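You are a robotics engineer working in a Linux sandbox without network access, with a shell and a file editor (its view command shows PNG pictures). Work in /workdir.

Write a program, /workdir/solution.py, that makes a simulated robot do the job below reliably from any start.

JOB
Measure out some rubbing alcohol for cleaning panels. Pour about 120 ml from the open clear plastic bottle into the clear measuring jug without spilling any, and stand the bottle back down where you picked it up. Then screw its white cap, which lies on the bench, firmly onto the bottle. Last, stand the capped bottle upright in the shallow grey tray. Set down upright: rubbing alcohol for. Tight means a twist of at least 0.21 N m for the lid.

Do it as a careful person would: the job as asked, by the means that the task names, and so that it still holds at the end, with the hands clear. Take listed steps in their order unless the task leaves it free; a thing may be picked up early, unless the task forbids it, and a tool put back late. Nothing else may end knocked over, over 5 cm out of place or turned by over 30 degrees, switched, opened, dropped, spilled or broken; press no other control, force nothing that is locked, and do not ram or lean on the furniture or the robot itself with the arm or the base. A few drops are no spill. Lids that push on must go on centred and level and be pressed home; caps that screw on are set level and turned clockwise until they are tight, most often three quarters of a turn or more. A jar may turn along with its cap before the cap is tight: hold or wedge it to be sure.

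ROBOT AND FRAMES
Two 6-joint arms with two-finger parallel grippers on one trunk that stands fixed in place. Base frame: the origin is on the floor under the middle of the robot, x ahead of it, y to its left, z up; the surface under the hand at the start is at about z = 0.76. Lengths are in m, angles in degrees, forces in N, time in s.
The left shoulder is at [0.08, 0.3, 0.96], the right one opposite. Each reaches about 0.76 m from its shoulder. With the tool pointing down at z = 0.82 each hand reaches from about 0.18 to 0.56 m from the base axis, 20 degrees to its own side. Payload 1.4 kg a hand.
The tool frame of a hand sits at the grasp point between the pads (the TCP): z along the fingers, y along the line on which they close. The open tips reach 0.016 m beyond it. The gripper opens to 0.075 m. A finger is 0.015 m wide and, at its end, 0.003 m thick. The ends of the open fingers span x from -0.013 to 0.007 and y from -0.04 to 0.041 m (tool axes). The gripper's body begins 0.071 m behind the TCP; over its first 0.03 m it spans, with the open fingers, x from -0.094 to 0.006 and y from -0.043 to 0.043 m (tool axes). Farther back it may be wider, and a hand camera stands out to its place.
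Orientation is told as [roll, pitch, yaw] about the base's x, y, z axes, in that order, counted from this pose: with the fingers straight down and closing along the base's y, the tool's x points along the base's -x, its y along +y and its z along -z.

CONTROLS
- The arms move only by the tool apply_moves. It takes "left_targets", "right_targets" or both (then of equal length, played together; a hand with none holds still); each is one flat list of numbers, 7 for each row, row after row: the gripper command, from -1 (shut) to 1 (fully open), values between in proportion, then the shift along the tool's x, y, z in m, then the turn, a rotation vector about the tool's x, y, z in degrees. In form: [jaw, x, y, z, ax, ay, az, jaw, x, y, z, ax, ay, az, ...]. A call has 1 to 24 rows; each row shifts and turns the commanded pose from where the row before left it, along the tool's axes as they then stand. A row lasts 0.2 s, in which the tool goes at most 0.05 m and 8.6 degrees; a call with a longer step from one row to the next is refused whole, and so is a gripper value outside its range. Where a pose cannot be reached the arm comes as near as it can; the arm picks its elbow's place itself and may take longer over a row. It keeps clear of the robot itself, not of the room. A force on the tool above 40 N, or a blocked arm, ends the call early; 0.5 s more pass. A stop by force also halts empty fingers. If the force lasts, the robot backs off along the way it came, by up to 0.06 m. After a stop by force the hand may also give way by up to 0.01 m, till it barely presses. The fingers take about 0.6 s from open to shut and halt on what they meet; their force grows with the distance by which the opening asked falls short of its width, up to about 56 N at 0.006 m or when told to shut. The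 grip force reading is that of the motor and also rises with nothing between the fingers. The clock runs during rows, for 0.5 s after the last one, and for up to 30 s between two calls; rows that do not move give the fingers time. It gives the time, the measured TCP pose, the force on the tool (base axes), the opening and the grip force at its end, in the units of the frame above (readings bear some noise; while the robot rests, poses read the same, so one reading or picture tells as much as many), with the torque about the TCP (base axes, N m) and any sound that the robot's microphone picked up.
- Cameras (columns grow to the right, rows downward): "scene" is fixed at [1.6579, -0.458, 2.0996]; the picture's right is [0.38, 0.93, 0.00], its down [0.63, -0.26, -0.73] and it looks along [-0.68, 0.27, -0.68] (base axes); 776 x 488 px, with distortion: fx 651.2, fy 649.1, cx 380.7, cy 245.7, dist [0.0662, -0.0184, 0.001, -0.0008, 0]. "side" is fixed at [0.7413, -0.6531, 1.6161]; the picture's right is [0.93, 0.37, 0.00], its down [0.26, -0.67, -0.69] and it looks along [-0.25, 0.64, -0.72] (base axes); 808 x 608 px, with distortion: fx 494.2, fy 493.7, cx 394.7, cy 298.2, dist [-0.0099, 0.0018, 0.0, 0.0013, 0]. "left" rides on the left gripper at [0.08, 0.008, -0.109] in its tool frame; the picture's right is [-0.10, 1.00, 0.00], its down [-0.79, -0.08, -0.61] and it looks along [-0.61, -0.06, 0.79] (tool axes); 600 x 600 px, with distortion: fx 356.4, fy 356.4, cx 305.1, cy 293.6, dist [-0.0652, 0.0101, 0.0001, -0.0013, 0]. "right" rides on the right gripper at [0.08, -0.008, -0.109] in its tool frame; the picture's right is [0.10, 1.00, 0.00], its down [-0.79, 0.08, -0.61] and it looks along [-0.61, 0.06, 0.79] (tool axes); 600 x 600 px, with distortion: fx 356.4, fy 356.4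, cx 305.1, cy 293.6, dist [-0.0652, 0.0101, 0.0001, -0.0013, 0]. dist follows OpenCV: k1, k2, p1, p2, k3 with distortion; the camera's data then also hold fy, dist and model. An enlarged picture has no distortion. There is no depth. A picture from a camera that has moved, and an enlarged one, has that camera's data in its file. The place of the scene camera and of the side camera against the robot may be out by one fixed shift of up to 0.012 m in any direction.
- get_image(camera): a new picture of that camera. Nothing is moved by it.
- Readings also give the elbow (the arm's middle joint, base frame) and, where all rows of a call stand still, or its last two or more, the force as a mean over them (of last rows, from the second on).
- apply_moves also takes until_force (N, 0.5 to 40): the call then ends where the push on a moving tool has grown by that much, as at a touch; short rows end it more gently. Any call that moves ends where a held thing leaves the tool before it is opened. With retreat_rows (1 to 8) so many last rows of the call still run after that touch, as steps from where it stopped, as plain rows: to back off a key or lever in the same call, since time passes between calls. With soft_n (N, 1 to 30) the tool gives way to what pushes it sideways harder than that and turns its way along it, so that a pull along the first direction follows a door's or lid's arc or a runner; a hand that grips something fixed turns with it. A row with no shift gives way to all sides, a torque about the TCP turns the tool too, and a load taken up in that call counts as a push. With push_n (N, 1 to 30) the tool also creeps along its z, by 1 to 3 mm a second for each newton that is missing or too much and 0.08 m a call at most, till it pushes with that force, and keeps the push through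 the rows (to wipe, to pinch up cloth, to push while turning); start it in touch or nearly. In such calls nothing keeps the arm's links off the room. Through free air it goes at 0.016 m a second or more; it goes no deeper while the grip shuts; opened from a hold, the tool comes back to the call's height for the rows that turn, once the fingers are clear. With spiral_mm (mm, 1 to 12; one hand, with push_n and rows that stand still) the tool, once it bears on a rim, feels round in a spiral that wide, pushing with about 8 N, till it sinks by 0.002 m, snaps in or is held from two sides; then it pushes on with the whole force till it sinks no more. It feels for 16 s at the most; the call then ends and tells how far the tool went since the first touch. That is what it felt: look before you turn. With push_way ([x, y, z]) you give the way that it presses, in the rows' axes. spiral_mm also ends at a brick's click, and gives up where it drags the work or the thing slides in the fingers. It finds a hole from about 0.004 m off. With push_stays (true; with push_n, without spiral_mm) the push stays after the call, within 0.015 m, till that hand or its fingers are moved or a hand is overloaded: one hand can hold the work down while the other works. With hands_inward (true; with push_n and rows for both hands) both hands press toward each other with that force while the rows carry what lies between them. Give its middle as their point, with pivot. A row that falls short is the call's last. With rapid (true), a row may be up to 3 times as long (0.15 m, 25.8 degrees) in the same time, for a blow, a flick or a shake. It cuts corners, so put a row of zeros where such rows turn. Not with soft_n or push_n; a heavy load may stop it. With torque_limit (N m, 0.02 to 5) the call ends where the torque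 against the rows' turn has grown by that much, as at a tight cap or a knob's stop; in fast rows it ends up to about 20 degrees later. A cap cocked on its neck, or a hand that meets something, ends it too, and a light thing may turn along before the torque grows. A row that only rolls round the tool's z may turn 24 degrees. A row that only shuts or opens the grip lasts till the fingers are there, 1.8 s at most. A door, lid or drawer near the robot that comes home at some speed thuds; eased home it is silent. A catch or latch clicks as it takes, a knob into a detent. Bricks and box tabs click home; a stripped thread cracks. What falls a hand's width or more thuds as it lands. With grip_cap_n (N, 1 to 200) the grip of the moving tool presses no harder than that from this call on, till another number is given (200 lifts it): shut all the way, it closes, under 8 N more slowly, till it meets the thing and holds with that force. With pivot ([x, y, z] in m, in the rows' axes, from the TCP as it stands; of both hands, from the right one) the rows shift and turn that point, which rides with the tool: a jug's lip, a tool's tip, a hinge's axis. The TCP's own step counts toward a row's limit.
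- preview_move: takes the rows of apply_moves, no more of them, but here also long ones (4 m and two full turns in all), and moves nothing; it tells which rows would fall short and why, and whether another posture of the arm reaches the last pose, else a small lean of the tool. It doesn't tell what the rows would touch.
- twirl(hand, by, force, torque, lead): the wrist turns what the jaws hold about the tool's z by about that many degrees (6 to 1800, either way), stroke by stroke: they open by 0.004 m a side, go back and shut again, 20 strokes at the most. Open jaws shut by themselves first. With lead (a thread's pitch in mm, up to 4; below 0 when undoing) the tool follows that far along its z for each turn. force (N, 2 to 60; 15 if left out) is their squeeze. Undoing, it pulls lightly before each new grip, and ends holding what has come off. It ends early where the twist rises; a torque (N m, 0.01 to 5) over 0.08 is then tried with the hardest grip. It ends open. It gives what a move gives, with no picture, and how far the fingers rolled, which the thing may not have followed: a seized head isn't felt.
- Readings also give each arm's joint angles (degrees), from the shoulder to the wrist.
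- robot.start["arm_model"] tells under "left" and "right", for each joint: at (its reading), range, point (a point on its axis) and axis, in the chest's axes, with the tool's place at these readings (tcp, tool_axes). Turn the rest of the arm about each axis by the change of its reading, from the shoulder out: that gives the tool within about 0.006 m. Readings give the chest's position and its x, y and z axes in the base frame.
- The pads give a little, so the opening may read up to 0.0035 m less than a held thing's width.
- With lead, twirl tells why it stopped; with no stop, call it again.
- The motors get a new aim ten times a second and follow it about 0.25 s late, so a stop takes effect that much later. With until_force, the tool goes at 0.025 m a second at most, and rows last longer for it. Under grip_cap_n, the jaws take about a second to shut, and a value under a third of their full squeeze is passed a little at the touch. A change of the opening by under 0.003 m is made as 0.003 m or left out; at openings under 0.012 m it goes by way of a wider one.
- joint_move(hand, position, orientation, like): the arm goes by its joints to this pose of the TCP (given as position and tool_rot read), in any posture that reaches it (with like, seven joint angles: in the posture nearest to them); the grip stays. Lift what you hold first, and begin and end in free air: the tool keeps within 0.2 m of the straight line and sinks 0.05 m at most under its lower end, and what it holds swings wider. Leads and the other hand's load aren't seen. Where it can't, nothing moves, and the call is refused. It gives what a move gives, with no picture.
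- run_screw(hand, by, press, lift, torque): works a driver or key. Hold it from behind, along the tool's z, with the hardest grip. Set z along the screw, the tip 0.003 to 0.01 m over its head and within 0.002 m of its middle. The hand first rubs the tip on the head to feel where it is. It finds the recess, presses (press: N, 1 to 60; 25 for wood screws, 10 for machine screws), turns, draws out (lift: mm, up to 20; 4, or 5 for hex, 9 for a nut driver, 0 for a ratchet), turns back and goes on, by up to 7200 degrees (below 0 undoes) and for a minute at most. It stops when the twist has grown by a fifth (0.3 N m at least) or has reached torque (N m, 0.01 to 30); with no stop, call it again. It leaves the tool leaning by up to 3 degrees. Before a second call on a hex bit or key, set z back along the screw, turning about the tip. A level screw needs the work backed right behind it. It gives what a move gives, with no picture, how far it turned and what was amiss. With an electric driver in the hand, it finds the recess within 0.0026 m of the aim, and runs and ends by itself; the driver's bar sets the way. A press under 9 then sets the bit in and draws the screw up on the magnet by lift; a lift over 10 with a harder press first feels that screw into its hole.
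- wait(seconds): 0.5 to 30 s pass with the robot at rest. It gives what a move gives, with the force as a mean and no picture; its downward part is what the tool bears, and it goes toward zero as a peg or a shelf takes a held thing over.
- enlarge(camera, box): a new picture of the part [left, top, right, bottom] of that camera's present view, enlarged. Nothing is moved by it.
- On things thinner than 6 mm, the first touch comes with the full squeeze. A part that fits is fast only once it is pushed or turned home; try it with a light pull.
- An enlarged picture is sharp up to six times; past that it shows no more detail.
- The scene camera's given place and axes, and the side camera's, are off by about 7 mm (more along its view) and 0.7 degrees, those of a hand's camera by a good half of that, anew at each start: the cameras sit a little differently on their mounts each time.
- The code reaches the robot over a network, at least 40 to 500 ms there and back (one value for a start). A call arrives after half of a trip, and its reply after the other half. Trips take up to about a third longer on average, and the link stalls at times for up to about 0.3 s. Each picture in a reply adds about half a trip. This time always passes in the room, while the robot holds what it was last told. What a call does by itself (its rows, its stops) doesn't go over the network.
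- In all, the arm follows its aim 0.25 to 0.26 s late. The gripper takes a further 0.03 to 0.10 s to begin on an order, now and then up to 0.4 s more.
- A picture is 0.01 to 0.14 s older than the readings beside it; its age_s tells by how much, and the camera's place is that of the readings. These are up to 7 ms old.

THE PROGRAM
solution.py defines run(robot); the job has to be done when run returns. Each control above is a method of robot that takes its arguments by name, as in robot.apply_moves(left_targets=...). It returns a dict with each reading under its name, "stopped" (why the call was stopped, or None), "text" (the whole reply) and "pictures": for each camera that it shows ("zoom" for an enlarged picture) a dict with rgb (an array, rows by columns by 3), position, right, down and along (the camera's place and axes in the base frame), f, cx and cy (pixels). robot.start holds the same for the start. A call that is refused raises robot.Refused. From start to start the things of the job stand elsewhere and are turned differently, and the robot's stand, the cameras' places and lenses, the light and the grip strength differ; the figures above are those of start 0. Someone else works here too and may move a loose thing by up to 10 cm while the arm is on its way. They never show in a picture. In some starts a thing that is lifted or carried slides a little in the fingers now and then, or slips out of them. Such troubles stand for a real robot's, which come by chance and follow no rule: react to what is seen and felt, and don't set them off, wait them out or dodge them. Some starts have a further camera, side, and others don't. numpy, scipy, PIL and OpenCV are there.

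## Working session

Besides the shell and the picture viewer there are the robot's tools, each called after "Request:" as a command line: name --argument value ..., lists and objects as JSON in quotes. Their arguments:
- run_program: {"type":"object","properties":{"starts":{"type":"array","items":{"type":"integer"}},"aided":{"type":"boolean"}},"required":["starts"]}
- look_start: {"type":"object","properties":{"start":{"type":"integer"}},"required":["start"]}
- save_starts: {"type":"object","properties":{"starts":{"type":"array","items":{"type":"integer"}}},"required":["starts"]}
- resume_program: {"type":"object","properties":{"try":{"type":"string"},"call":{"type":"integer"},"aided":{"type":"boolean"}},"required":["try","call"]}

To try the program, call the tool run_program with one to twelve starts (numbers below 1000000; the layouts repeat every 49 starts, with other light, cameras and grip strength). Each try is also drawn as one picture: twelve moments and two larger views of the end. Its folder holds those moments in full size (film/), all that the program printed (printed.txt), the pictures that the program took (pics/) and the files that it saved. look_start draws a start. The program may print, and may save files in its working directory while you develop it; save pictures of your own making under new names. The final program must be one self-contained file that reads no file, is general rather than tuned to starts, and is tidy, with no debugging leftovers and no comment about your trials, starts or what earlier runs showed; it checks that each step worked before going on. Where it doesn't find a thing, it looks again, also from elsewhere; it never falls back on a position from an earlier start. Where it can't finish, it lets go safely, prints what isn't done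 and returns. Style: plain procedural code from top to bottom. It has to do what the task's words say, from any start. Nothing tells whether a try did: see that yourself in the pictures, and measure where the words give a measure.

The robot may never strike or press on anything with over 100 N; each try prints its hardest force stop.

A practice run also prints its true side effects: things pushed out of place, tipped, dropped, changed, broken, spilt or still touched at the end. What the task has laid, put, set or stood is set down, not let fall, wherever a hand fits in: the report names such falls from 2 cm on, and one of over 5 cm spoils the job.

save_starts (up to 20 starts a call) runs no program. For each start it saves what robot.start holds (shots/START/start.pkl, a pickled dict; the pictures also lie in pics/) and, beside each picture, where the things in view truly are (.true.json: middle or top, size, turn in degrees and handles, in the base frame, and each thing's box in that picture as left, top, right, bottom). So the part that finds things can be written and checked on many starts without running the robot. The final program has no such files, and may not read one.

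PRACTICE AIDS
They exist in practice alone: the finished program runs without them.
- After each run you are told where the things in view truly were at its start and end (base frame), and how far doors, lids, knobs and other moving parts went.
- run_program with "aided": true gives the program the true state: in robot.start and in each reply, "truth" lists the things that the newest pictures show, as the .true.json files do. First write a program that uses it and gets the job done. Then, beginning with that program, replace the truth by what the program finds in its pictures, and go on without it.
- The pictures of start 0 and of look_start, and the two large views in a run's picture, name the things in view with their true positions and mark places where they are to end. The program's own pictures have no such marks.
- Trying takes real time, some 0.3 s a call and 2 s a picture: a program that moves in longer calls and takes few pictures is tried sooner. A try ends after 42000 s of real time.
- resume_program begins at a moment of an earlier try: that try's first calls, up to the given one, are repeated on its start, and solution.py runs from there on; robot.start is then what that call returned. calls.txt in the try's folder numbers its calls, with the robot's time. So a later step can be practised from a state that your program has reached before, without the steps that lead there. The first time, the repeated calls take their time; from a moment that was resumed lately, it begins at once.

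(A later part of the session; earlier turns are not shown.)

```bash
cd /workdir && cat parts/a_base.py parts/b_move.py parts/d_room.py
```

```text
"""Pour 120 ml from the bottle into the jug, stand the bottle back, cap it, stand it in the tray."""
from functools import lru_cache
from itertools import product

import cv2
import numpy as np
from scipy.optimize import least_squares, minimize
from scipy.spatial.distance import cdist
from scipy.spatial.transform import Rotation

# Lengths are in m, angles in degrees, volumes in ml.
BENCH = 0.76                        # height of the bench top
RIB = 0.0142                        # pitch of the mat's ribs, which run along y
UP = np.array([0.0, 0.0, 1.0])
TOOL_DOWN = np.diag([-1.0, 1.0, -1.0])
JOINTS = [0, 1, 3, 4, 5, 6]         # the six real joints among the seven that are read
ELBOW = (20, 155)                   # the elbow is neither stretched nor folded beyond this
JAW = 0.075                         # widest opening
TRAY = np.array([0.15, 0.12, 0.035])  # half length, half width, height
TRAY_FLOOR = 0.004
JUG_RIM, JUG_FLOOR = 0.145, 0.004   # heights over the jug's foot
LIP = 0.158                         # height of the bottle
CAP_HOME = 0.146                    # height over the bottle's foot of the rim of a cap that is screwed down
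DOSE = 120.0


class Setback(Exception):
    """Something is not as a step needs it; the step has to be begun again."""


# ---------------------------------------------------------------- geometry

def unit(v):
    v = np.asarray(v, float)
    return v / np.linalg.norm(v, axis=-1, keepdims=True)


def spin(vector):
    """Rotation matrix of a rotation vector in radians."""
    return cv2.Rodrigues(np.asarray(vector, float))[0]


def spin_of(R):
    """Rotation vector, in radians, of a rotation matrix."""
    return Rotation.from_matrix(R).as_rotvec()


def turn(axis, degrees):
    return spin(unit(axis) * np.radians(degrees))


def angle_between(a, b):
    return np.degrees(np.arccos(np.clip(unit(a) @ unit(b), -1, 1)))


def swing(a, b):
    """The least rotation that takes direction a to direction b."""
    axis = np.cross(unit(a), unit(b))
    return turn(axis, angle_between(a, b)) if np.linalg.norm(axis) > 1e-9 else np.eye(3)


def heading(degrees):
    return np.array([np.cos(np.radians(degrees)), np.sin(np.radians(degrees)), 0.0])


def bearing(v):
    return np.degrees(np.arctan2(v[1], v[0]))


def aim(azimuth, pitch, roll=0.0):
    """Tool axes with the fingers toward an azimuth, so many degrees below the level."""
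    return turn(UP, azimuth) @ turn([0, 1, 0], pitch - 90) @ TOOL_DOWN @ turn(UP, roll)


def blend(a, b, step=0.02, step_angle=5.0):
    """Poses on the straight way from pose a (left out) to pose b."""
    w = spin_of(b[1] @ a[1].T)
    n = max(1, int(np.ceil(max(np.linalg.norm(b[0] - a[0]) / step, np.degrees(np.linalg.norm(w)) / step_angle))))
    return [(a[0] + (b[0] - a[0]) * k / n, spin(w * k / n) @ a[1]) for k in range(1, n + 1)]


# ---------------------------------------------------------------- arm model
# The readings come from the motors, so each arm gets a model of its errors that is fitted to
# pictures of the mat. All poses below are true poses unless they are called "read".

# The posture with the hand hanging before the shoulder. In it the TCP lies where it is read.
HOME = np.array([0.0, 26.3, 92.0, 61.5, 89.6, 0.0])
# Likely values and spreads of: joint offsets, sag per N m, tilt of the arm's foot, error of the TCP
# in that posture, and turn of the camera on its mount.
LIKELY_ERRORS = np.r_[[0, 0, 0.7, 0, 0, 0], [0.05, 0.03, 0.25, 0.6], np.radians([0, -1.3, 0]), [0] * 6]
ERROR_SPREADS = np.r_[[0.4, 0.5, 0.6, 3.0, 2.0, 4.0], [0.02, 0.04, 0.12, 0.3], np.radians([0.15, 0.35, 0.1]),
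                      [0.002] * 3, np.radians([0.3] * 3)]
LINK_WEIGHTS = np.array([12.0, 9.0, 4.0, 3.5, 6.0])


def read_pose(reply, hand):
    R = Rotation.from_euler("xyz", reply[hand + "_tool_rot"], degrees=True).as_matrix() @ TOOL_DOWN
    return np.array(reply[hand + "_position"]), R


def camera_axes(picture):
    return Rotation.from_matrix(np.c_[picture["right"], picture["down"], picture["along"]]).as_matrix()


def make_arm(robot, hand):
    model, chest = robot.start["arm_model"][hand], np.array(robot.start["chest position"])
    axes = unit(np.array(model["axis"])[JOINTS])
    arm = {"robot": robot, "hand": hand, "side": 1 if hand == "left" else -1, "jaw": 1.0,
           "at": np.array(model["at"])[JOINTS], "range": np.array(model["range"])[JOINTS],
           "points": np.array(model["point"])[JOINTS] + chest, "axes": axes,
           "tcp": np.array(model["tcp"]) + chest,
           "tool": Rotation.from_matrix(np.array(model["tool_axes"]).T).as_matrix(),
           "levelled": [], "mount_shift": np.zeros(3), "held": None, "reply": robot.start}
    p, R = read_pose(robot.start, hand)
    picture = robot.start["pictures"][hand]
    arm["mount_read"] = (R.T @ (picture["position"] - p), R.T @ camera_axes(picture))
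    arm["lens"] = {key: picture[key] for key in ("f", "fy", "cx", "cy", "dist")}
    arm["width"] = len(picture["rgb"])
    arm["sent"] = joints_now(arm)
    set_errors(arm, np.zeros(len(ERROR_SPREADS)))
    return arm


def chain(arm, q):
    """The TCP's pose, and the joints' points and axes, of a faultless arm."""
    R, t, points, axes = np.eye(3), np.zeros(3), [], []
    for point, axis, angle in zip(arm["points"], arm["axes"], np.radians(q - arm["at"])):
        points.append(R @ point + t)
        axes.append(R @ axis)
        R = R @ spin(axis * angle)
        t = points[-1] - R @ point
    return R @ arm["tcp"] + t, R @ arm["tool"], np.array(points), np.array(axes)


def sag_torques(arm, q):
    """Torque of the links' weight on joints 2 to 5."""
    p, R, points, axes = chain(arm, q)
    middles = np.vstack([(points[1:4] + points[2:5]) / 2, points[5], p + R @ [-0.044, 0, -0.09]])
    levers = np.array([LINK_WEIGHTS[i - 1:] @ (middles[i - 1:] - points[i]) for i in range(1, 5)])
    return levers[:, 0] * axes[1:5, 1] - levers[:, 1] * axes[1:5, 0]


def joint_errors(arm, q):
    return arm["offsets"] + np.r_[0, arm["sag"] * sag_torques(arm, q), 0]


def set_errors(arm, x):
    e = LIKELY_ERRORS + x * ERROR_SPREADS
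    arm.update(errors=x, offsets=e[:6], sag=e[6:10], foot=spin(e[10:13]))
    arm["shift"] = chain(arm, HOME)[0] + e[13:16] - arm["foot"] @ chain(arm, HOME + joint_errors(arm, HOME))[0]
    arm["mount"] = (spin(e[16:19]) @ (arm["mount_read"][0] + arm["mount_shift"]), spin(e[16:19]) @ arm["mount_read"][1])


def true_pose(arm, q):
    p, R = chain(arm, q + joint_errors(arm, q))[:2]
    return arm["foot"] @ p + arm["shift"], arm["foot"] @ R


def solve_chain(arm, p, R, q, offsets):
    """Joint readings that, with these offsets, bring the chain to a pose; and by how much they miss."""
    for _ in range(30):
        at, axes_now, points, axes = chain(arm, q + offsets)
        miss = np.r_[p - at, 0.2 * cv2.Rodrigues(R @ axes_now.T)[0][:, 0]]
        if miss @ miss < 1e-9:
            break
        J = np.r_[np.cross(axes, at - points).T, 0.2 * axes.T]
        dq = np.degrees(J.T @ np.linalg.solve(J @ J.T + 2e-5 * np.eye(6), miss))
        moved = np.clip(q + dq * min(1, 30 / np.abs(dq).max()), arm["range"][:, 0], arm["range"][:, 1])
        if np.abs(moved - q).max() < 0.002:
            break
        q = moved
    return q, np.linalg.norm(miss)


def joints_for(arm, pose, q=None, spare=2.0):
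    """Joint readings for a true pose, or None if it is out of reach."""
    q = HOME if q is None else q
    p, R = arm["foot"].T @ (pose[0] - arm["shift"]), arm["foot"].T @ pose[1]
    for _ in range(2):
        q, miss = solve_chain(arm, p, R, q, joint_errors(arm, q))
        if miss > 0.004:
            return None
    left = min(*(q - arm["range"][:, 0]), *(arm["range"][:, 1] - q), q[2] - ELBOW[0], ELBOW[1] - q[2])
    return q if miss < 0.0003 and left >= spare else None


def joints_now(arm):
    q = np.array(arm["reply"][arm["hand"] + "_joint angles"])[JOINTS]
    return solve_chain(arm, *read_pose(arm["reply"], arm["hand"]), q, 0)[0]


def pose_now(arm):
    return true_pose(arm, joints_now(arm))


def camera_at(arm, pose):
    return pose[0] + pose[1] @ arm["mount"][0], pose[1] @ arm["mount"][1]


def calibrate(arm):
    """Fit the arm's errors to all of its pictures that were levelled on the mat."""
    def misfit(x):
        set_errors(arm, x)
        rows = [x]
        for q, height, axes, weights in arm["levelled"]:
            C, A = camera_at(arm, true_pose(arm, q))
            r = weights @ np.r_[spin_of(axes @ A.T), height - C[2]]
            rows.append(r / (1 + r @ r / 9) ** 0.25)
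        return np.concatenate(rows)
    set_errors(arm, least_squares(misfit, arm["errors"], max_nfev=12, ftol=1e-3).x)


# ---------------------------------------------------------------- moving
# The joints are soft, so the command leads the arm. arm["sent"] is the posture last commanded.

def gap(arm):
    return arm["reply"][arm["hand"] + "_finger_gap"]


def take_reply(arm, reply):
    """Note the newest readings, and make sure that both hands still have what they held."""
    arm["reply"] = arm["other"]["reply"] = reply
    for each in (arm, arm["other"]):
        held = each["held"]
        if held and gap(each) < held["width"] - 0.008:
            each["held"] = None
            raise Setback(f"the {held['name']} slipped out of the fingers")


def wait(arm, seconds):
    take_reply(arm, arm["robot"].wait(seconds=seconds))


def lead_now(arm):
    return arm["sent"] - joints_now(arm)


def stand_easy(arm):
    """Command the pose in which the arm stands."""
    hand, reply, arm["sent"] = arm["hand"], arm["reply"], joints_now(arm)
    take_reply(arm, arm["robot"].joint_move(hand=hand, position=reply[hand + "_position"],
                                            orientation=reply[hand + "_tool_rot"], like=reply[hand + "_joint angles"]))


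def command(arm, postures, **options):
    """Command these postures, one row each. Returns whether a torque limit ended the move."""
    p, R = chain(arm, arm["sent"])[:2]
    rows = []
    for q in postures:
        for p_next, R_next in blend((p, R), chain(arm, q)[:2], 0.048, 8.4):
            rows.append((q, [arm["jaw"], *(R.T @ (p_next - p)), *np.degrees(spin_of(R.T @ R_next))]))
            p, R = p_next, R_next
    for first in range(0, len(rows), 24):
        batch = rows[first:first + 24]
        targets = {arm["hand"] + "_targets": [float(v) for _, row in batch for v in row]}
        arm["reply"] = reply = arm["robot"].apply_moves(**targets, **options)
        arm["sent"] = joints_now(arm) if reply["stopped"] else batch[-1][0]
        take_reply(arm, reply)
        if reply["stopped"]:
            if "torque_limit" in options and "torque" in reply["stopped"]:
                return True
            raise Setback(reply["stopped"])
        if "out of reach" in reply["text"] or np.abs(lead_now(arm)).max() > 7:
            stand_easy(arm)
            at, axes = chain(arm, arm["sent"])[:2]
            if np.linalg.norm(p - at) > 0.03 or np.linalg.norm(spin_of(R @ axes.T)) > np.radians(15):
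                raise Setback(f"the {arm['hand']} arm does not get where it is sent")
            break
    return False


def play(arm, postures, **options):
    """Take the arm through postures; the command keeps the lead that it has."""
    return command(arm, np.array(postures) + lead_now(arm), **options)


def postures_along(arm, poses, q=None, spare=0.5):
    """Postures for one pose after another, or None if any is out of reach."""
    postures = []
    for pose in poses:
        q = joints_for(arm, pose, q, spare)
        if q is None:
            return None
        postures.append(q)
    return postures


def follow(arm, poses, **options):
    postures = postures_along(arm, poses, joints_now(arm))
    if postures is None:
        raise Setback(f"the {arm['hand']} hand cannot reach where it has to go")
    return play(arm, postures, **options)


def move(arm, pose, step=0.015):
    """Move the tool on a straight line."""
    follow(arm, blend(pose_now(arm), pose, step))


def settle(arm, pose, within=0.0015, tries=3):
    """Take out what the joints' friction and sag have left of the way to a pose."""
    for _ in range(tries):
        p, R = pose_now(arm)
        if np.linalg.norm(p - pose[0]) < within and np.linalg.norm(spin_of(R @ pose[1].T)) < 0.015:
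            break
        move(arm, pose, 0.008)


def joint_line(arm, q_from, q_to, step=0.03, step_angle=7.0):
    """Postures on the straight way in joint space, close enough together to be rows."""
    coarse = [chain(arm, q_from + (q_to - q_from) * k / 6)[:2] for k in range(7)]
    n = 6 * max(max(np.linalg.norm(b[0] - a[0]) / step, np.degrees(np.linalg.norm(spin_of(b[1] @ a[1].T))) / step_angle)
                for a, b in zip(coarse, coarse[1:]))
    n = max(1, int(np.ceil(n)))
    return [q_from + (q_to - q_from) * k / n for k in range(1, n + 1)]


def set_jaw(arm, opening, **options):
    arm["jaw"] = float(np.clip(2 * opening / JAW - 1, -1, 1))
    command(arm, [arm["sent"]] * 4, **options)


# ---------------------------------------------------------------- room to move
# The robot's parts and what it holds are balls (x, y, z, radius). The things on the bench are sets
# of upright posts (x, y, radius, height). room[name] is the foot and the azimuth of a thing that
# stands in a known place.

POSTS = {"bottle": [(0, 0, 0.031, 0.125), (0, 0, 0.018, 0.164)],
         "cap": [(0, 0, 0.016, 0.016)],
         "jug": [(0, 0, 0.062, 0.147), (-0.058, 0, 0.014, 0.147), (0.083, 0, 0.02, 0.142)],
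         "tray": [(a * (TRAY[0] - 0.006), b * (TRAY[1] - 0.006), 0.008, TRAY[2])
                  for k in np.linspace(-1, 1, 21) for a, b in ((k, 1), (k, -1), (1, k), (-1, k))]}


def balls_between(a, b, radius, spacing=0.02):
    n = int(np.ceil(np.linalg.norm(np.subtract(b, a)) / spacing)) + 1
    return np.c_[np.linspace(a, b, n), np.full(n, radius)]


@lru_cache(maxsize=None)
def hand_balls(opening):
    """The hand in its tool axes."""
    balls = [balls_between((-0.044, 0, -0.095), (-0.044, 0, -0.19), 0.029),
             balls_between((0.0, 0, -0.13), (0.07, 0, -0.122), 0.008),
             balls_between((0.087, -0.006, -0.119), (0.087, 0.006, -0.119), 0.021)]
    for y in (-0.031, 0.0, 0.031):
        balls.append(balls_between((-0.082, y, -0.078), (-0.006, y, -0.078), 0.014))
    for side in (-1, 1):
        for x, z, thick in ((-0.006, 0.014, 0.003), (-0.018, 0.0, 0.006), (-0.036, -0.02, 0.010),
                            (-0.055, -0.04, 0.019), (-0.081, -0.06, 0.028)):
            y = side * (opening + thick) / 2
            balls.append(balls_between((x, y, z), (0.007 - thick / 2, y, z), thick / 2 + 0.001, 0.012))
    return np.vstack(balls)


def placed(balls, pose):
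    return np.c_[pose[0] + balls[:, :3] @ pose[1].T, balls[:, 3]]


def thing_balls(name, foot, axis):
    """The cap or the bottle."""
    if name == "cap":
        balls = np.array([(0, 0, 0.012, 0.018)])
    else:
        balls = np.vstack([balls_between((0, 0, 0.032), (0, 0, 0.108), 0.032), [(0, 0, 0.15, 0.02)],
                           [(*(0.024 * heading(a) + 0.009 * UP), 0.009) for a in range(0, 360, 45)]])
    return placed(balls, (foot, swing(UP, axis)))


def robot_balls(arm, q=None):
    """An arm with its hand and what it holds, in a posture or as it stands."""
    q = joints_now(arm) if q is None else q
    p, R, points, axes = chain(arm, q + joint_errors(arm, q))
    hand, held = hand_balls(round(gap(arm), 3)), arm["held"]
    if held:
        hand = np.vstack([hand, thing_balls(held["name"], held["foot"], held["axis"])])
    balls = np.vstack([balls_between(points[1], points[2], 0.042, 0.04), balls_between(points[2], points[3], 0.04, 0.03),
                       balls_between(points[3], points[4] + 0.028 * axes[4], 0.04, 0.03), placed(hand, (p, R))])
    return placed(balls, (arm["shift"], arm["foot"]))


def posts_of(name, place):
    """A thing's posts as x, y, radius and the height of their tops."""
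    posts = np.array(POSTS[name])
    middles = place["foot"] + posts[:, :2] @ turn(UP, place["azimuth"]).T[:2]
    return np.c_[middles[:, :2], posts[:, 2], middles[:, 2] + posts[:, 3]]


def room_round(balls, room, others, without=None):
    """The least distance from these balls to the things on the bench, to other balls and to the bench.

    The bench's height is well known, so the hand may come closer to it than to the rest.
    """
    distances = [balls[:, 2] - BENCH + 0.015, (cdist(balls[:, :3], others[:, :3]) - others[:, 3]).min(1)]
    for name, place in room.items():
        if name != without:
            posts = posts_of(name, place)
            beside = np.maximum(cdist(balls[:, :2], posts[:, :2]) - posts[:, 2], 0)
            distances.append(np.hypot(beside, np.maximum(balls[:, 2:3] - posts[:, 3], 0)).min(1))
    return (np.min(distances, 0) - balls[:, 3]).min()


def clearance(arm, room, postures, without=None):
    balls = np.vstack([robot_balls(arm, q) for q in postures])
    trunk = [balls_between((0.09, -0.4, 0.81), (0.09, 0.4, 0.81), 0.06, 0.04),
             balls_between((0, 0, 0.8), (0, 0, 1.3), 0.1, 0.05)]
    return room_round(balls, room, np.vstack([robot_balls(arm["other"]), *trunk]), without)


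def first_good(options, enough, least):
    """Of (clearance, option) pairs, the first option that is clear enough, else the clearest; or None."""
    best = (least, None)
    for pair in options:
        if pair[0] >= enough:
            return pair[1]
        best = max(best, pair, key=lambda each: each[0])
    return best[1]


def rest_posture(arm):
    return joints_for(arm, (np.array([0.32, 0.36 * arm["side"], 1.08]), aim(-20 * arm["side"], 60)))


def raised(arm, q, height):
    """A posture above this one, in which the arm and its load are at least so high over the bench."""
    p, R = true_pose(arm, q)
    balls = robot_balls(arm, q)
    rise = max(0, BENCH + height - (balls[:, 2] - balls[:, 3]).min())
    outward = heading(bearing(p - arm["points"][0]))
    for back in (0, 0.04, 0.08, 0.12, 0.16, -0.04):
        above = joints_for(arm, (p + rise * UP - back * outward, R), q)
        if above is not None:
            return above
    return q


def go(arm, room, goal):
    """Take the arm to a posture by the lowest way that is free."""
    start = joints_now(arm)
    ends = clearance(arm, room, [start, goal])
    detours = [[]]
    for height in (0.07, 0.12, 0.2):
        above_start, above_goal = raised(arm, start, height), raised(arm, goal, height)
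        detours += [[above_start], [above_goal], [above_start, above_goal]]
    if arm["held"] is None:
        detours.append([above_start, rest_posture(arm), above_goal])

    def leg(a, b):
        if arm["held"] is None:
            return joint_line(arm, a, b)
        return postures_along(arm, blend(true_pose(arm, a), true_pose(arm, b), 0.016), a) or joint_line(arm, a, b, 0.016)

    def ways():
        for detour in detours:
            stops = [start, *detour, goal]
            way = [q for a, b in zip(stops, stops[1:]) for q in leg(a, b)]
            yield clearance(arm, room, way), way

    way = first_good(ways(), min(0.03, ends - 0.2 * abs(ends)), min(0.008, ends - 0.003))
    if way is None:
        raise Setback(f"the {arm['hand']} arm has no free way")
    play(arm, way)


def go_to(arm, room, pose):
    goal = joints_for(arm, pose)
    if goal is None:
        raise Setback(f"the {arm['hand']} hand cannot reach where it has to go")
    go(arm, room, goal)
    settle(arm, pose, 0.003)


def rest(arm, room):
    go(arm, room, rest_posture(arm))


def back_out(arm, room, name):
    """Take the open hand straight away from a thing."""
    p, R = pose_now(arm)
    back = -heading(bearing(R[:, 2]))
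    ways = [postures_along(arm, blend((p, R), (p + a * back + b * UP, R), 0.012), joints_now(arm))
            for a, b in ((0.075, 0.035), (0.06, 0.07), (0.03, 0.1), (0, 0.11), (0.04, 0.04))]
    way = first_good(((clearance(arm, room, way[1:], name), way) for way in ways if way), 0.016, -1)
    if way:
        play(arm, way)
```

```bash
cd /workdir && cat parts/g_grasp.py parts/h_pour.py
```

```text
# ---------------------------------------------------------------- picking up and setting down
# A grip, and likewise arm["held"], is the foot and the axis of a round thing in the tool's axes.

def grip_of(pitch, height, depth):
    """The grip with the TCP so high over a thing's foot and so far beyond its axis."""
    R = aim(0, pitch)
    return {"foot": R.T @ [-depth, 0, -height], "axis": R.T @ UP}


GRIPS = {"bottle": [grip_of(22, 0.072, 0.006), grip_of(17, 0.08, 0.006), grip_of(27, 0.076, 0.002)],
         "cap": [grip_of(50, 0.0215, -0.005), grip_of(44, 0.022, -0.005)]}
# How each thing is picked up: its width, the jaws' opening, and where the hand halts to look, behind
# and above the grasp.
PICKS = {"bottle": (0.062, JAW, 0.075, 0.015), "cap": (0.032, 0.055, 0.02, 0.035)}
SLIDES = {"bottle": 0.048, "cap": 0.012}    # how far each may slide in the fingers and still be held
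SQUEEZE = 25                        # N
CARRY = 0.04                        # how far a thing is lifted off the bench
FAN = np.array([0, 10, -10, 20, -20, 30, -30, 40, -40, 50, -50, 60, -60, 75, -75])  # azimuths off the radial one
FINE = [0.004, 0.002, 0.0012, 0.001, 0.0008, 0.0006, 0.0005]    # reaches for enlarged views


def holding_pose(grip, azimuth, foot, axis=UP):
    """The pose of a hand that points to an azimuth and has a thing in this grip, at this foot and along this axis."""
    R = aim(azimuth, 0)
    R = swing(UP, axis) @ swing(R @ grip["axis"], UP) @ R
    return foot - R @ grip["foot"], R


def held_place(arm):
    p, R = pose_now(arm)
    return p + R @ arm["held"]["foot"], R @ arm["held"]["axis"]


def note_held(arm, foot, axis):
    p, R = pose_now(arm)
    arm["held"].update(foot=R.T @ (foot - p), axis=R.T @ axis)


def see_near(arm, name, foot, axis, spans):
    """The foot and axis of the bottle or the cap right before the hand's camera, or None."""
    for widen in (1.0, 1.5):
        if name == "cap":
            view, reaches = look_closely(arm, foot + 0.008 * axis, 0.04), FINE
        else:
            view, reaches = look(arm), [0.006, 0.004, 0.003, 0.002, 0.0015, 0.001, 0.001]
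        *seen, score = fit_outline(view, "near " + name, foot, axis, widen * np.array(spans), reaches)
        if score > SURE["near " + name]:
            return seen
    return None


def see_standing(arm, name, foot, span):
    """The exact foot of a thing that should stand before the hand's camera."""
    seen = see_near(arm, name, foot, UP, [span, span, 0.003, 0, 0])
    if seen is None or np.linalg.norm(seen[0] - foot) > 0.02:
        raise Setback(f"the {name} does not stand where the hand expects it")
    return seen[0]


def check_held(arm):
    """See how the thing now lies in the fingers."""
    name, (foot, axis) = arm["held"]["name"], held_place(arm)
    seen = see_near(arm, name, foot, axis, [0.002, 0.008, 0.6 * SLIDES[name], 0.02, 0.16])
    if seen and np.linalg.norm(seen[0] - foot) < SLIDES[name]:
        note_held(arm, *seen)


def check_grip(arm):
    """Make sure that the thing has not slid far down in the fingers."""
    check_held(arm)
    if -arm["held"]["foot"] @ arm["held"]["axis"] > 0.098:
        raise Setback(f"the {arm['held']['name']} has slid down in the fingers")


def front_pose(name, grip, azimuth, foot):
    behind, above = PICKS[name][2:]
    return holding_pose(grip, azimuth, foot - behind * heading(azimuth) + above * UP)


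def grasp_postures(arm, name, grip, azimuth, foot):
    front, grasp = front_pose(name, grip, azimuth, foot), holding_pose(grip, azimuth, foot)
    return postures_along(arm, [front, *blend(front, grasp, 0.03), holding_pose(grip, azimuth, foot + CARRY * UP)], spare=4)


def grasps(arm, room, name):
    """The grips and azimuths with which the hand can reach a thing, each with its clearance."""
    foot = room[name]["foot"]
    for grip in GRIPS[name]:
        for azimuth in bearing(foot - arm["points"][0]) + FAN:
            way = grasp_postures(arm, name, grip, azimuth, foot)
            if way and all(sight(arm, room, q, name, foot + SIGHTS[name][0] / 2 * UP) > 0 for q in way[:-1]):
                yield clearance(arm, room, way, name), (grip, azimuth)


def plan_grasp(arm, room, name):
    return first_good(grasps(arm, room, name), 0.016, 0.003)


def take_hold(arm, room, name, grip, azimuth):
    """Close the hand on a thing where it stands."""
    (width, opening), foot = PICKS[name][:2], room[name]["foot"]
    set_jaw(arm, opening)
    go_to(arm, room, front_pose(name, grip, azimuth, foot))
    foot = see_standing(arm, name, foot, 0.7 * width)
    settle(arm, front_pose(name, grip, azimuth, foot), 0.002)
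    move(arm, holding_pose(grip, azimuth, foot), 0.01)
    settle(arm, holding_pose(grip, azimuth, foot))
    foot = see_standing(arm, name, foot, 0.008)
    settle(arm, holding_pose(grip, azimuth, foot))
    if np.linalg.norm(pose_now(arm)[0] - holding_pose(grip, azimuth, foot)[0]) > 0.007:
        raise Setback(f"the {arm['hand']} hand does not get round the {name}")
    free_lead = lead_now(arm)
    set_jaw(arm, 0, grip_cap_n=SQUEEZE)
    if not width - 0.007 < gap(arm) < width + 0.003:
        raise Setback(f"the fingers did not close on the {name}")
    stood = np.r_[foot[:2], room.pop(name)["foot"][2]]
    arm["held"] = {"name": name, "width": width, "free_lead": free_lead, "stood": stood, "lifted": False}
    note_held(arm, foot, UP)


def pick_up(arm, room, name):
    """Take a thing off the bench."""
    look_up(arm, room, name)
    plan = plan_grasp(arm, room, name)
    if plan is None:
        raise Setback(f"the {arm['hand']} hand cannot get at the {name}")
    take_hold(arm, room, name, *plan)
    held = arm["held"]
    held["lifted"] = True
    for height in (0.025, CARRY):
        move(arm, holding_pose(held, plan[1], held["stood"] + height * UP), 0.008)
    check_grip(arm)


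def spots_round(middle):
    return [middle] + [middle + r * heading(a) for r in (0.02, 0.04, 0.06) for a in range(0, 360, 30)]


def plan_put(arm, room, name, grip, spots):
    """One of these spots at which the hand can set a thing down and back out, and the azimuth for it; or None."""
    def options():
        choices = sorted(product(spots, FAN), key=lambda pair: np.linalg.norm(pair[0] - spots[0]) + abs(pair[1]) / 1200)
        for foot, off in choices:
            azimuth = bearing(foot - arm["points"][0]) + off
            shifts = (0.06 * (UP - heading(azimuth)), CARRY * UP, 0)
            way = postures_along(arm, [holding_pose(grip, azimuth, foot + shift) for shift in shifts], spare=4)
            if way:
                empty, loaded = {**arm, "held": None}, {**arm, "held": {**grip, "name": name}}
                yield min(clearance(empty, room, way, name), clearance(loaded, room, way[1:2], name)), (foot, azimuth)

    return first_good(options(), 0.018, 0.003)


def bring_over(arm, room, spots):
    """Take what the hand holds over one of these spots. Returns the spot and the hand's azimuth."""
    plan = plan_put(arm, room, arm["held"]["name"], arm["held"], spots)
    if plan is None:
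        raise Setback(f"the {arm['hand']} hand has no room to set the {arm['held']['name']} down")
    go_to(arm, room, holding_pose(arm["held"], plan[1], plan[0] + CARRY * UP))
    return plan


def let_go(arm, room):
    """Open the hand round a thing that stands, back out, and see that it still stands."""
    name, foot = arm["held"]["name"], np.r_[held_place(arm)[0][:2], arm["held"]["stood"][2]]
    arm["held"], room[name] = None, {"foot": foot, "azimuth": 0.0}
    set_jaw(arm, PICKS[name][1])
    back_out(arm, room, name)
    room[name]["foot"][:2] = see_standing(arm, name, foot, 0.01)[:2]
    rest(arm, room)


def unload(arm, pose):
    """Command a pose with the lead of the empty hand, so that the hand will stay still when it opens."""
    q = joints_for(arm, pose, joints_now(arm), 0.5)
    if q is None:
        raise Setback(f"the {arm['hand']} hand cannot reach where it has to go")
    command(arm, joint_line(arm, arm["sent"], q + arm["held"]["free_lead"], 0.005, 1.0))


def set_down(arm, room, foot, azimuth):
    """Lower what the hand holds onto the spot under it, until the hand stays behind its command, and let go."""
    held = arm["held"]
    check_held(arm)
    near = holding_pose(held, azimuth, foot + 0.008 * UP)
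    move(arm, near, 0.008)
    settle(arm, near, 0.002)
    move(arm, holding_pose(held, azimuth, foot), 0.004)
    for depth in np.arange(0.002, 0.025, 0.004):
        unload(arm, holding_pose(held, azimuth, foot - depth * UP))
        stands, axis = held_place(arm)
        if stands[2] > foot[2] - depth + 0.003:
            break
    if stands[2] > foot[2] + 0.015 or angle_between(axis, UP) > 8:
        raise Setback(f"the {held['name']} does not stand yet")
    unload(arm, holding_pose(held, azimuth, stands - 0.002 * UP))
    held["stood"] = foot
    let_go(arm, room)


def pick_bottle_for(arms, room, spots):
    """Pick the bottle up with a hand that can also set it down at one of these spots. Returns that arm."""
    for arm in arms[::-1]:
        plan = arm["held"] is None and plan_grasp(arm, room, "bottle")
        if plan and plan_put(arm, room, "bottle", plan[0], spots):
            pick_up(arm, room, "bottle")
            return arm
    raise Setback("neither hand can take the bottle to where it has to go")


def carry_bottle(arms, room, spot):
    arm = holder_of(arms, "bottle") or pick_bottle_for(arms, room, [spot])
    set_down(arm, room, *bring_over(arm, room, [spot]))


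# ---------------------------------------------------------------- pouring

# For each tilt of the bottle: the height of its lip over the jug's rim, and how far the lip lies beyond the
# jug's middle. Whatever runs down the outside of the bottle drips into the jug.
TILTS = [0, 30, 45, 60, 70, 80, 90, 115]
LIP_HEIGHTS = [0.187, 0.177, 0.157, 0.127, 0.1, 0.074, 0.053, 0.048]
LIP_SHIFTS = [0.0, 0.025, 0.04, 0.025, 0.006, 0.0, -0.002, -0.004]
FIRST_TILT, MOST_TILT = 84, 110
YIELD = 15                          # ml that one more degree of tilt lets out, at the most


def pouring_pose(grip, jug, way, tilt):
    """The hand's pose with the bottle tilted over the jug. A way is the azimuths of the tilt and of the hand."""
    toward = heading(way[0])
    lip = jug["foot"] + (JUG_RIM + np.interp(tilt, TILTS, LIP_HEIGHTS)) * UP + np.interp(tilt, TILTS, LIP_SHIFTS) * toward
    axis = turn(np.cross(UP, toward), tilt) @ UP
    return holding_pose(grip, way[1], lip - LIP * axis, axis)


def plan_pour(arm, room, grip):
    """A way in which this hand can tilt the bottle over the jug, or None."""
    jug = room["jug"]
    radial = bearing(jug["foot"] - arm["points"][0])

    def options():
        for across in (75, 60, 90, 105, 45):
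            for sense in (-arm["side"], arm["side"]):
                way = (radial + sense * across, radial + sense * (across - 42))
                poses = [pouring_pose(grip, jug, way, tilt) for tilt in range(0, MOST_TILT + 1, 10)]
                postures = postures_along(arm, poses, spare=5)
                if postures:
                    yield clearance(arm, room, postures, "bottle"), way

    return first_good(options(), 0.008, 0.002)


def tilt_bottle(arm, jug, way, tilt, rate):
    """Tilt the bottle from where it is, at so many degrees a second."""
    now = angle_between(held_place(arm)[1], UP)
    tilts = np.linspace(now, tilt, int(abs(tilt - now) / (0.2 * rate)) + 2)[1:]
    follow(arm, [pouring_pose(arm["held"], jug, way, each) for each in tilts])


def jug_view(watcher, jug):
    return look_closely(watcher, jug["seen"] + 0.025 * UP, 0.075)


def see_jug(watcher, jug):
    """Note exactly where the watching hand's camera sees the jug's foot."""
    foot, _, score = fit_outline(jug_view(watcher, jug), "near jug", jug["seen"], UP, [0.006, 0.008, 0, 0, 0],
                                 [0.002, 0.002, 0.0015, 0.001, 0.001])
    if score < SURE["near jug"] or np.linalg.norm(foot - jug["seen"]) > 0.015:
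        raise Setback("the jug does not stand under the bottle")
    jug["seen"] = foot


def look_at_jug(watcher, jug):
    """How much is in the jug. Through its near wall the liquid shows as a band that is brighter and warmer in colour.

    The wall is unrolled and cut into upright strips, so that waves even out. A thin layer or splashes read as 0.
    """
    view, step = jug_view(watcher, jug), 0.00025
    depths, angles = np.mgrid[-0.0045:0.034:step, -50:50:108j]
    radii, angles = 0.048 + 0.0735 * depths, np.radians(angles + bearing(view["C"] - jug["seen"]))
    wall = jug["seen"] + np.stack([radii * np.cos(angles), radii * np.sin(angles), JUG_FLOOR + depths], -1)
    strips = np.median((shade_at(view, project(view, wall), 1.0) @ [1.4, 0.6, -1.3]).reshape(len(wall), 9, -1), axis=2)

    def fall(row, span):
        return strips[row - span:row].mean(0) - strips[row:row + span].mean(0)

    def band(row):
        return fall(row, 8) + np.minimum(fall(row, 8), np.median(strips[20:row], 0) - strips[row:row + 16].mean(0))

    floors = np.argmin([fall(row, 4) for row in range(4, 25)], 0) + 4
    bands = np.array([band(row) for row in range(26, len(strips) - 16)])
    levels = (bands.argmax(0) + 26 - floors) * step
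    depth = np.median(levels)
    shows = depth > 0.003 and np.median(bands.max(0)) > 0.15 and np.median(np.abs(levels - depth)) < 0.004
    return 1e6 * np.pi * depth * (0.048 + 0.037 * depth) ** 2 if shows else 0.0


def let_flow(arm, jug, way, tilt, volume):
    """Tilt the bottle on, ever more slowly, until the dose is about to be in the jug. Returns the last tilt.

    While splashes hide the level, it is reckoned from the tilt.
    """
    clock, rate, reckoned = arm["reply"]["t"], 0.0, volume
    tilt_bottle(arm, jug, way, tilt, 16)
    while tilt < MOST_TILT:
        passed, clock = min(arm["reply"]["t"] - clock, 2.5), arm["reply"]["t"]
        seen = look_at_jug(arm["other"], jug)
        gain = np.clip(seen - volume, 0, 30 * passed)
        volume, rate, reckoned = volume + gain, (rate + gain / passed) / 2, seen or reckoned
        if max(reckoned, volume + 1.3 * rate * passed) > DOSE - 2:
            break
        step = min(passed * (DOSE + 20 - volume) / 105, MOST_TILT - tilt)
        tilt, reckoned = tilt + step, reckoned + YIELD * step
        tilt_bottle(arm, jug, way, tilt, 13)
    return tilt


def bring_to_jug(arm, room):
    """Take the bottle over the jug, and the other hand to where it sees the jug's wall. Returns the way to tilt."""
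    watcher = arm["other"]
    look_up(watcher, room, "jug")
    for _ in range(3):
        rest(watcher, room)
        way = plan_pour(arm, room, arm["held"])
        if way is None:
            break
        go_to(arm, room, pouring_pose(arm["held"], room["jug"], way, 0))
        go(watcher, room, viewing_posture(watcher, room, "jug"))
        if still_there(watcher, room, "jug"):
            return way
    raise Setback("the hand cannot tilt the bottle over the jug")


def pour(arms, room, job):
    """Pour the dose into the jug, while the other hand's camera watches the level."""
    able = (arm for arm in arms if plan_grasp(arm, room, "bottle") and plan_pour(arm, room, GRIPS["bottle"][0]))
    arm = next(able, None)
    if arm is None:
        raise Setback("neither hand can both take the bottle and tilt it over the jug")
    pick_up(arm, room, "bottle")
    job.setdefault("home", arm["held"]["stood"])
    way = bring_to_jug(arm, room)
    watcher, jug = arm["other"], room["jug"]
    check_grip(arm)
    try:
        tilt_bottle(arm, jug, way, 60, 20)
        check_held(arm)
        see_jug(watcher, jug)
        settle(arm, pouring_pose(arm["held"], jug, way, 60), 0.003)
        tilt, volume = FIRST_TILT, look_at_jug(watcher, jug)
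        for _ in range(8):
            if volume < DOSE - 7:
                tilt = let_flow(arm, jug, way, tilt, volume) - 1
                tilt_bottle(arm, jug, way, 55, 35)
                wait(arm, 2.5)
                volume = look_at_jug(watcher, jug)
    finally:
        if arm["held"]:
            tilt_bottle(arm, jug, way, 0, 25)
            wait(arm, 1.5)
    if volume < DOSE - 12:
        raise Setback(f"only about {volume:.0f} ml have come out of the bottle")
    print(f"About {volume:.0f} ml are in the jug.")


def stand_back(arms, room, job):
    """Stand the bottle where it was picked up."""
    for arm in arms:
        if arm["held"] is None:
            rest(arm, room)
    carry_bottle(arms, room, job["home"])
```

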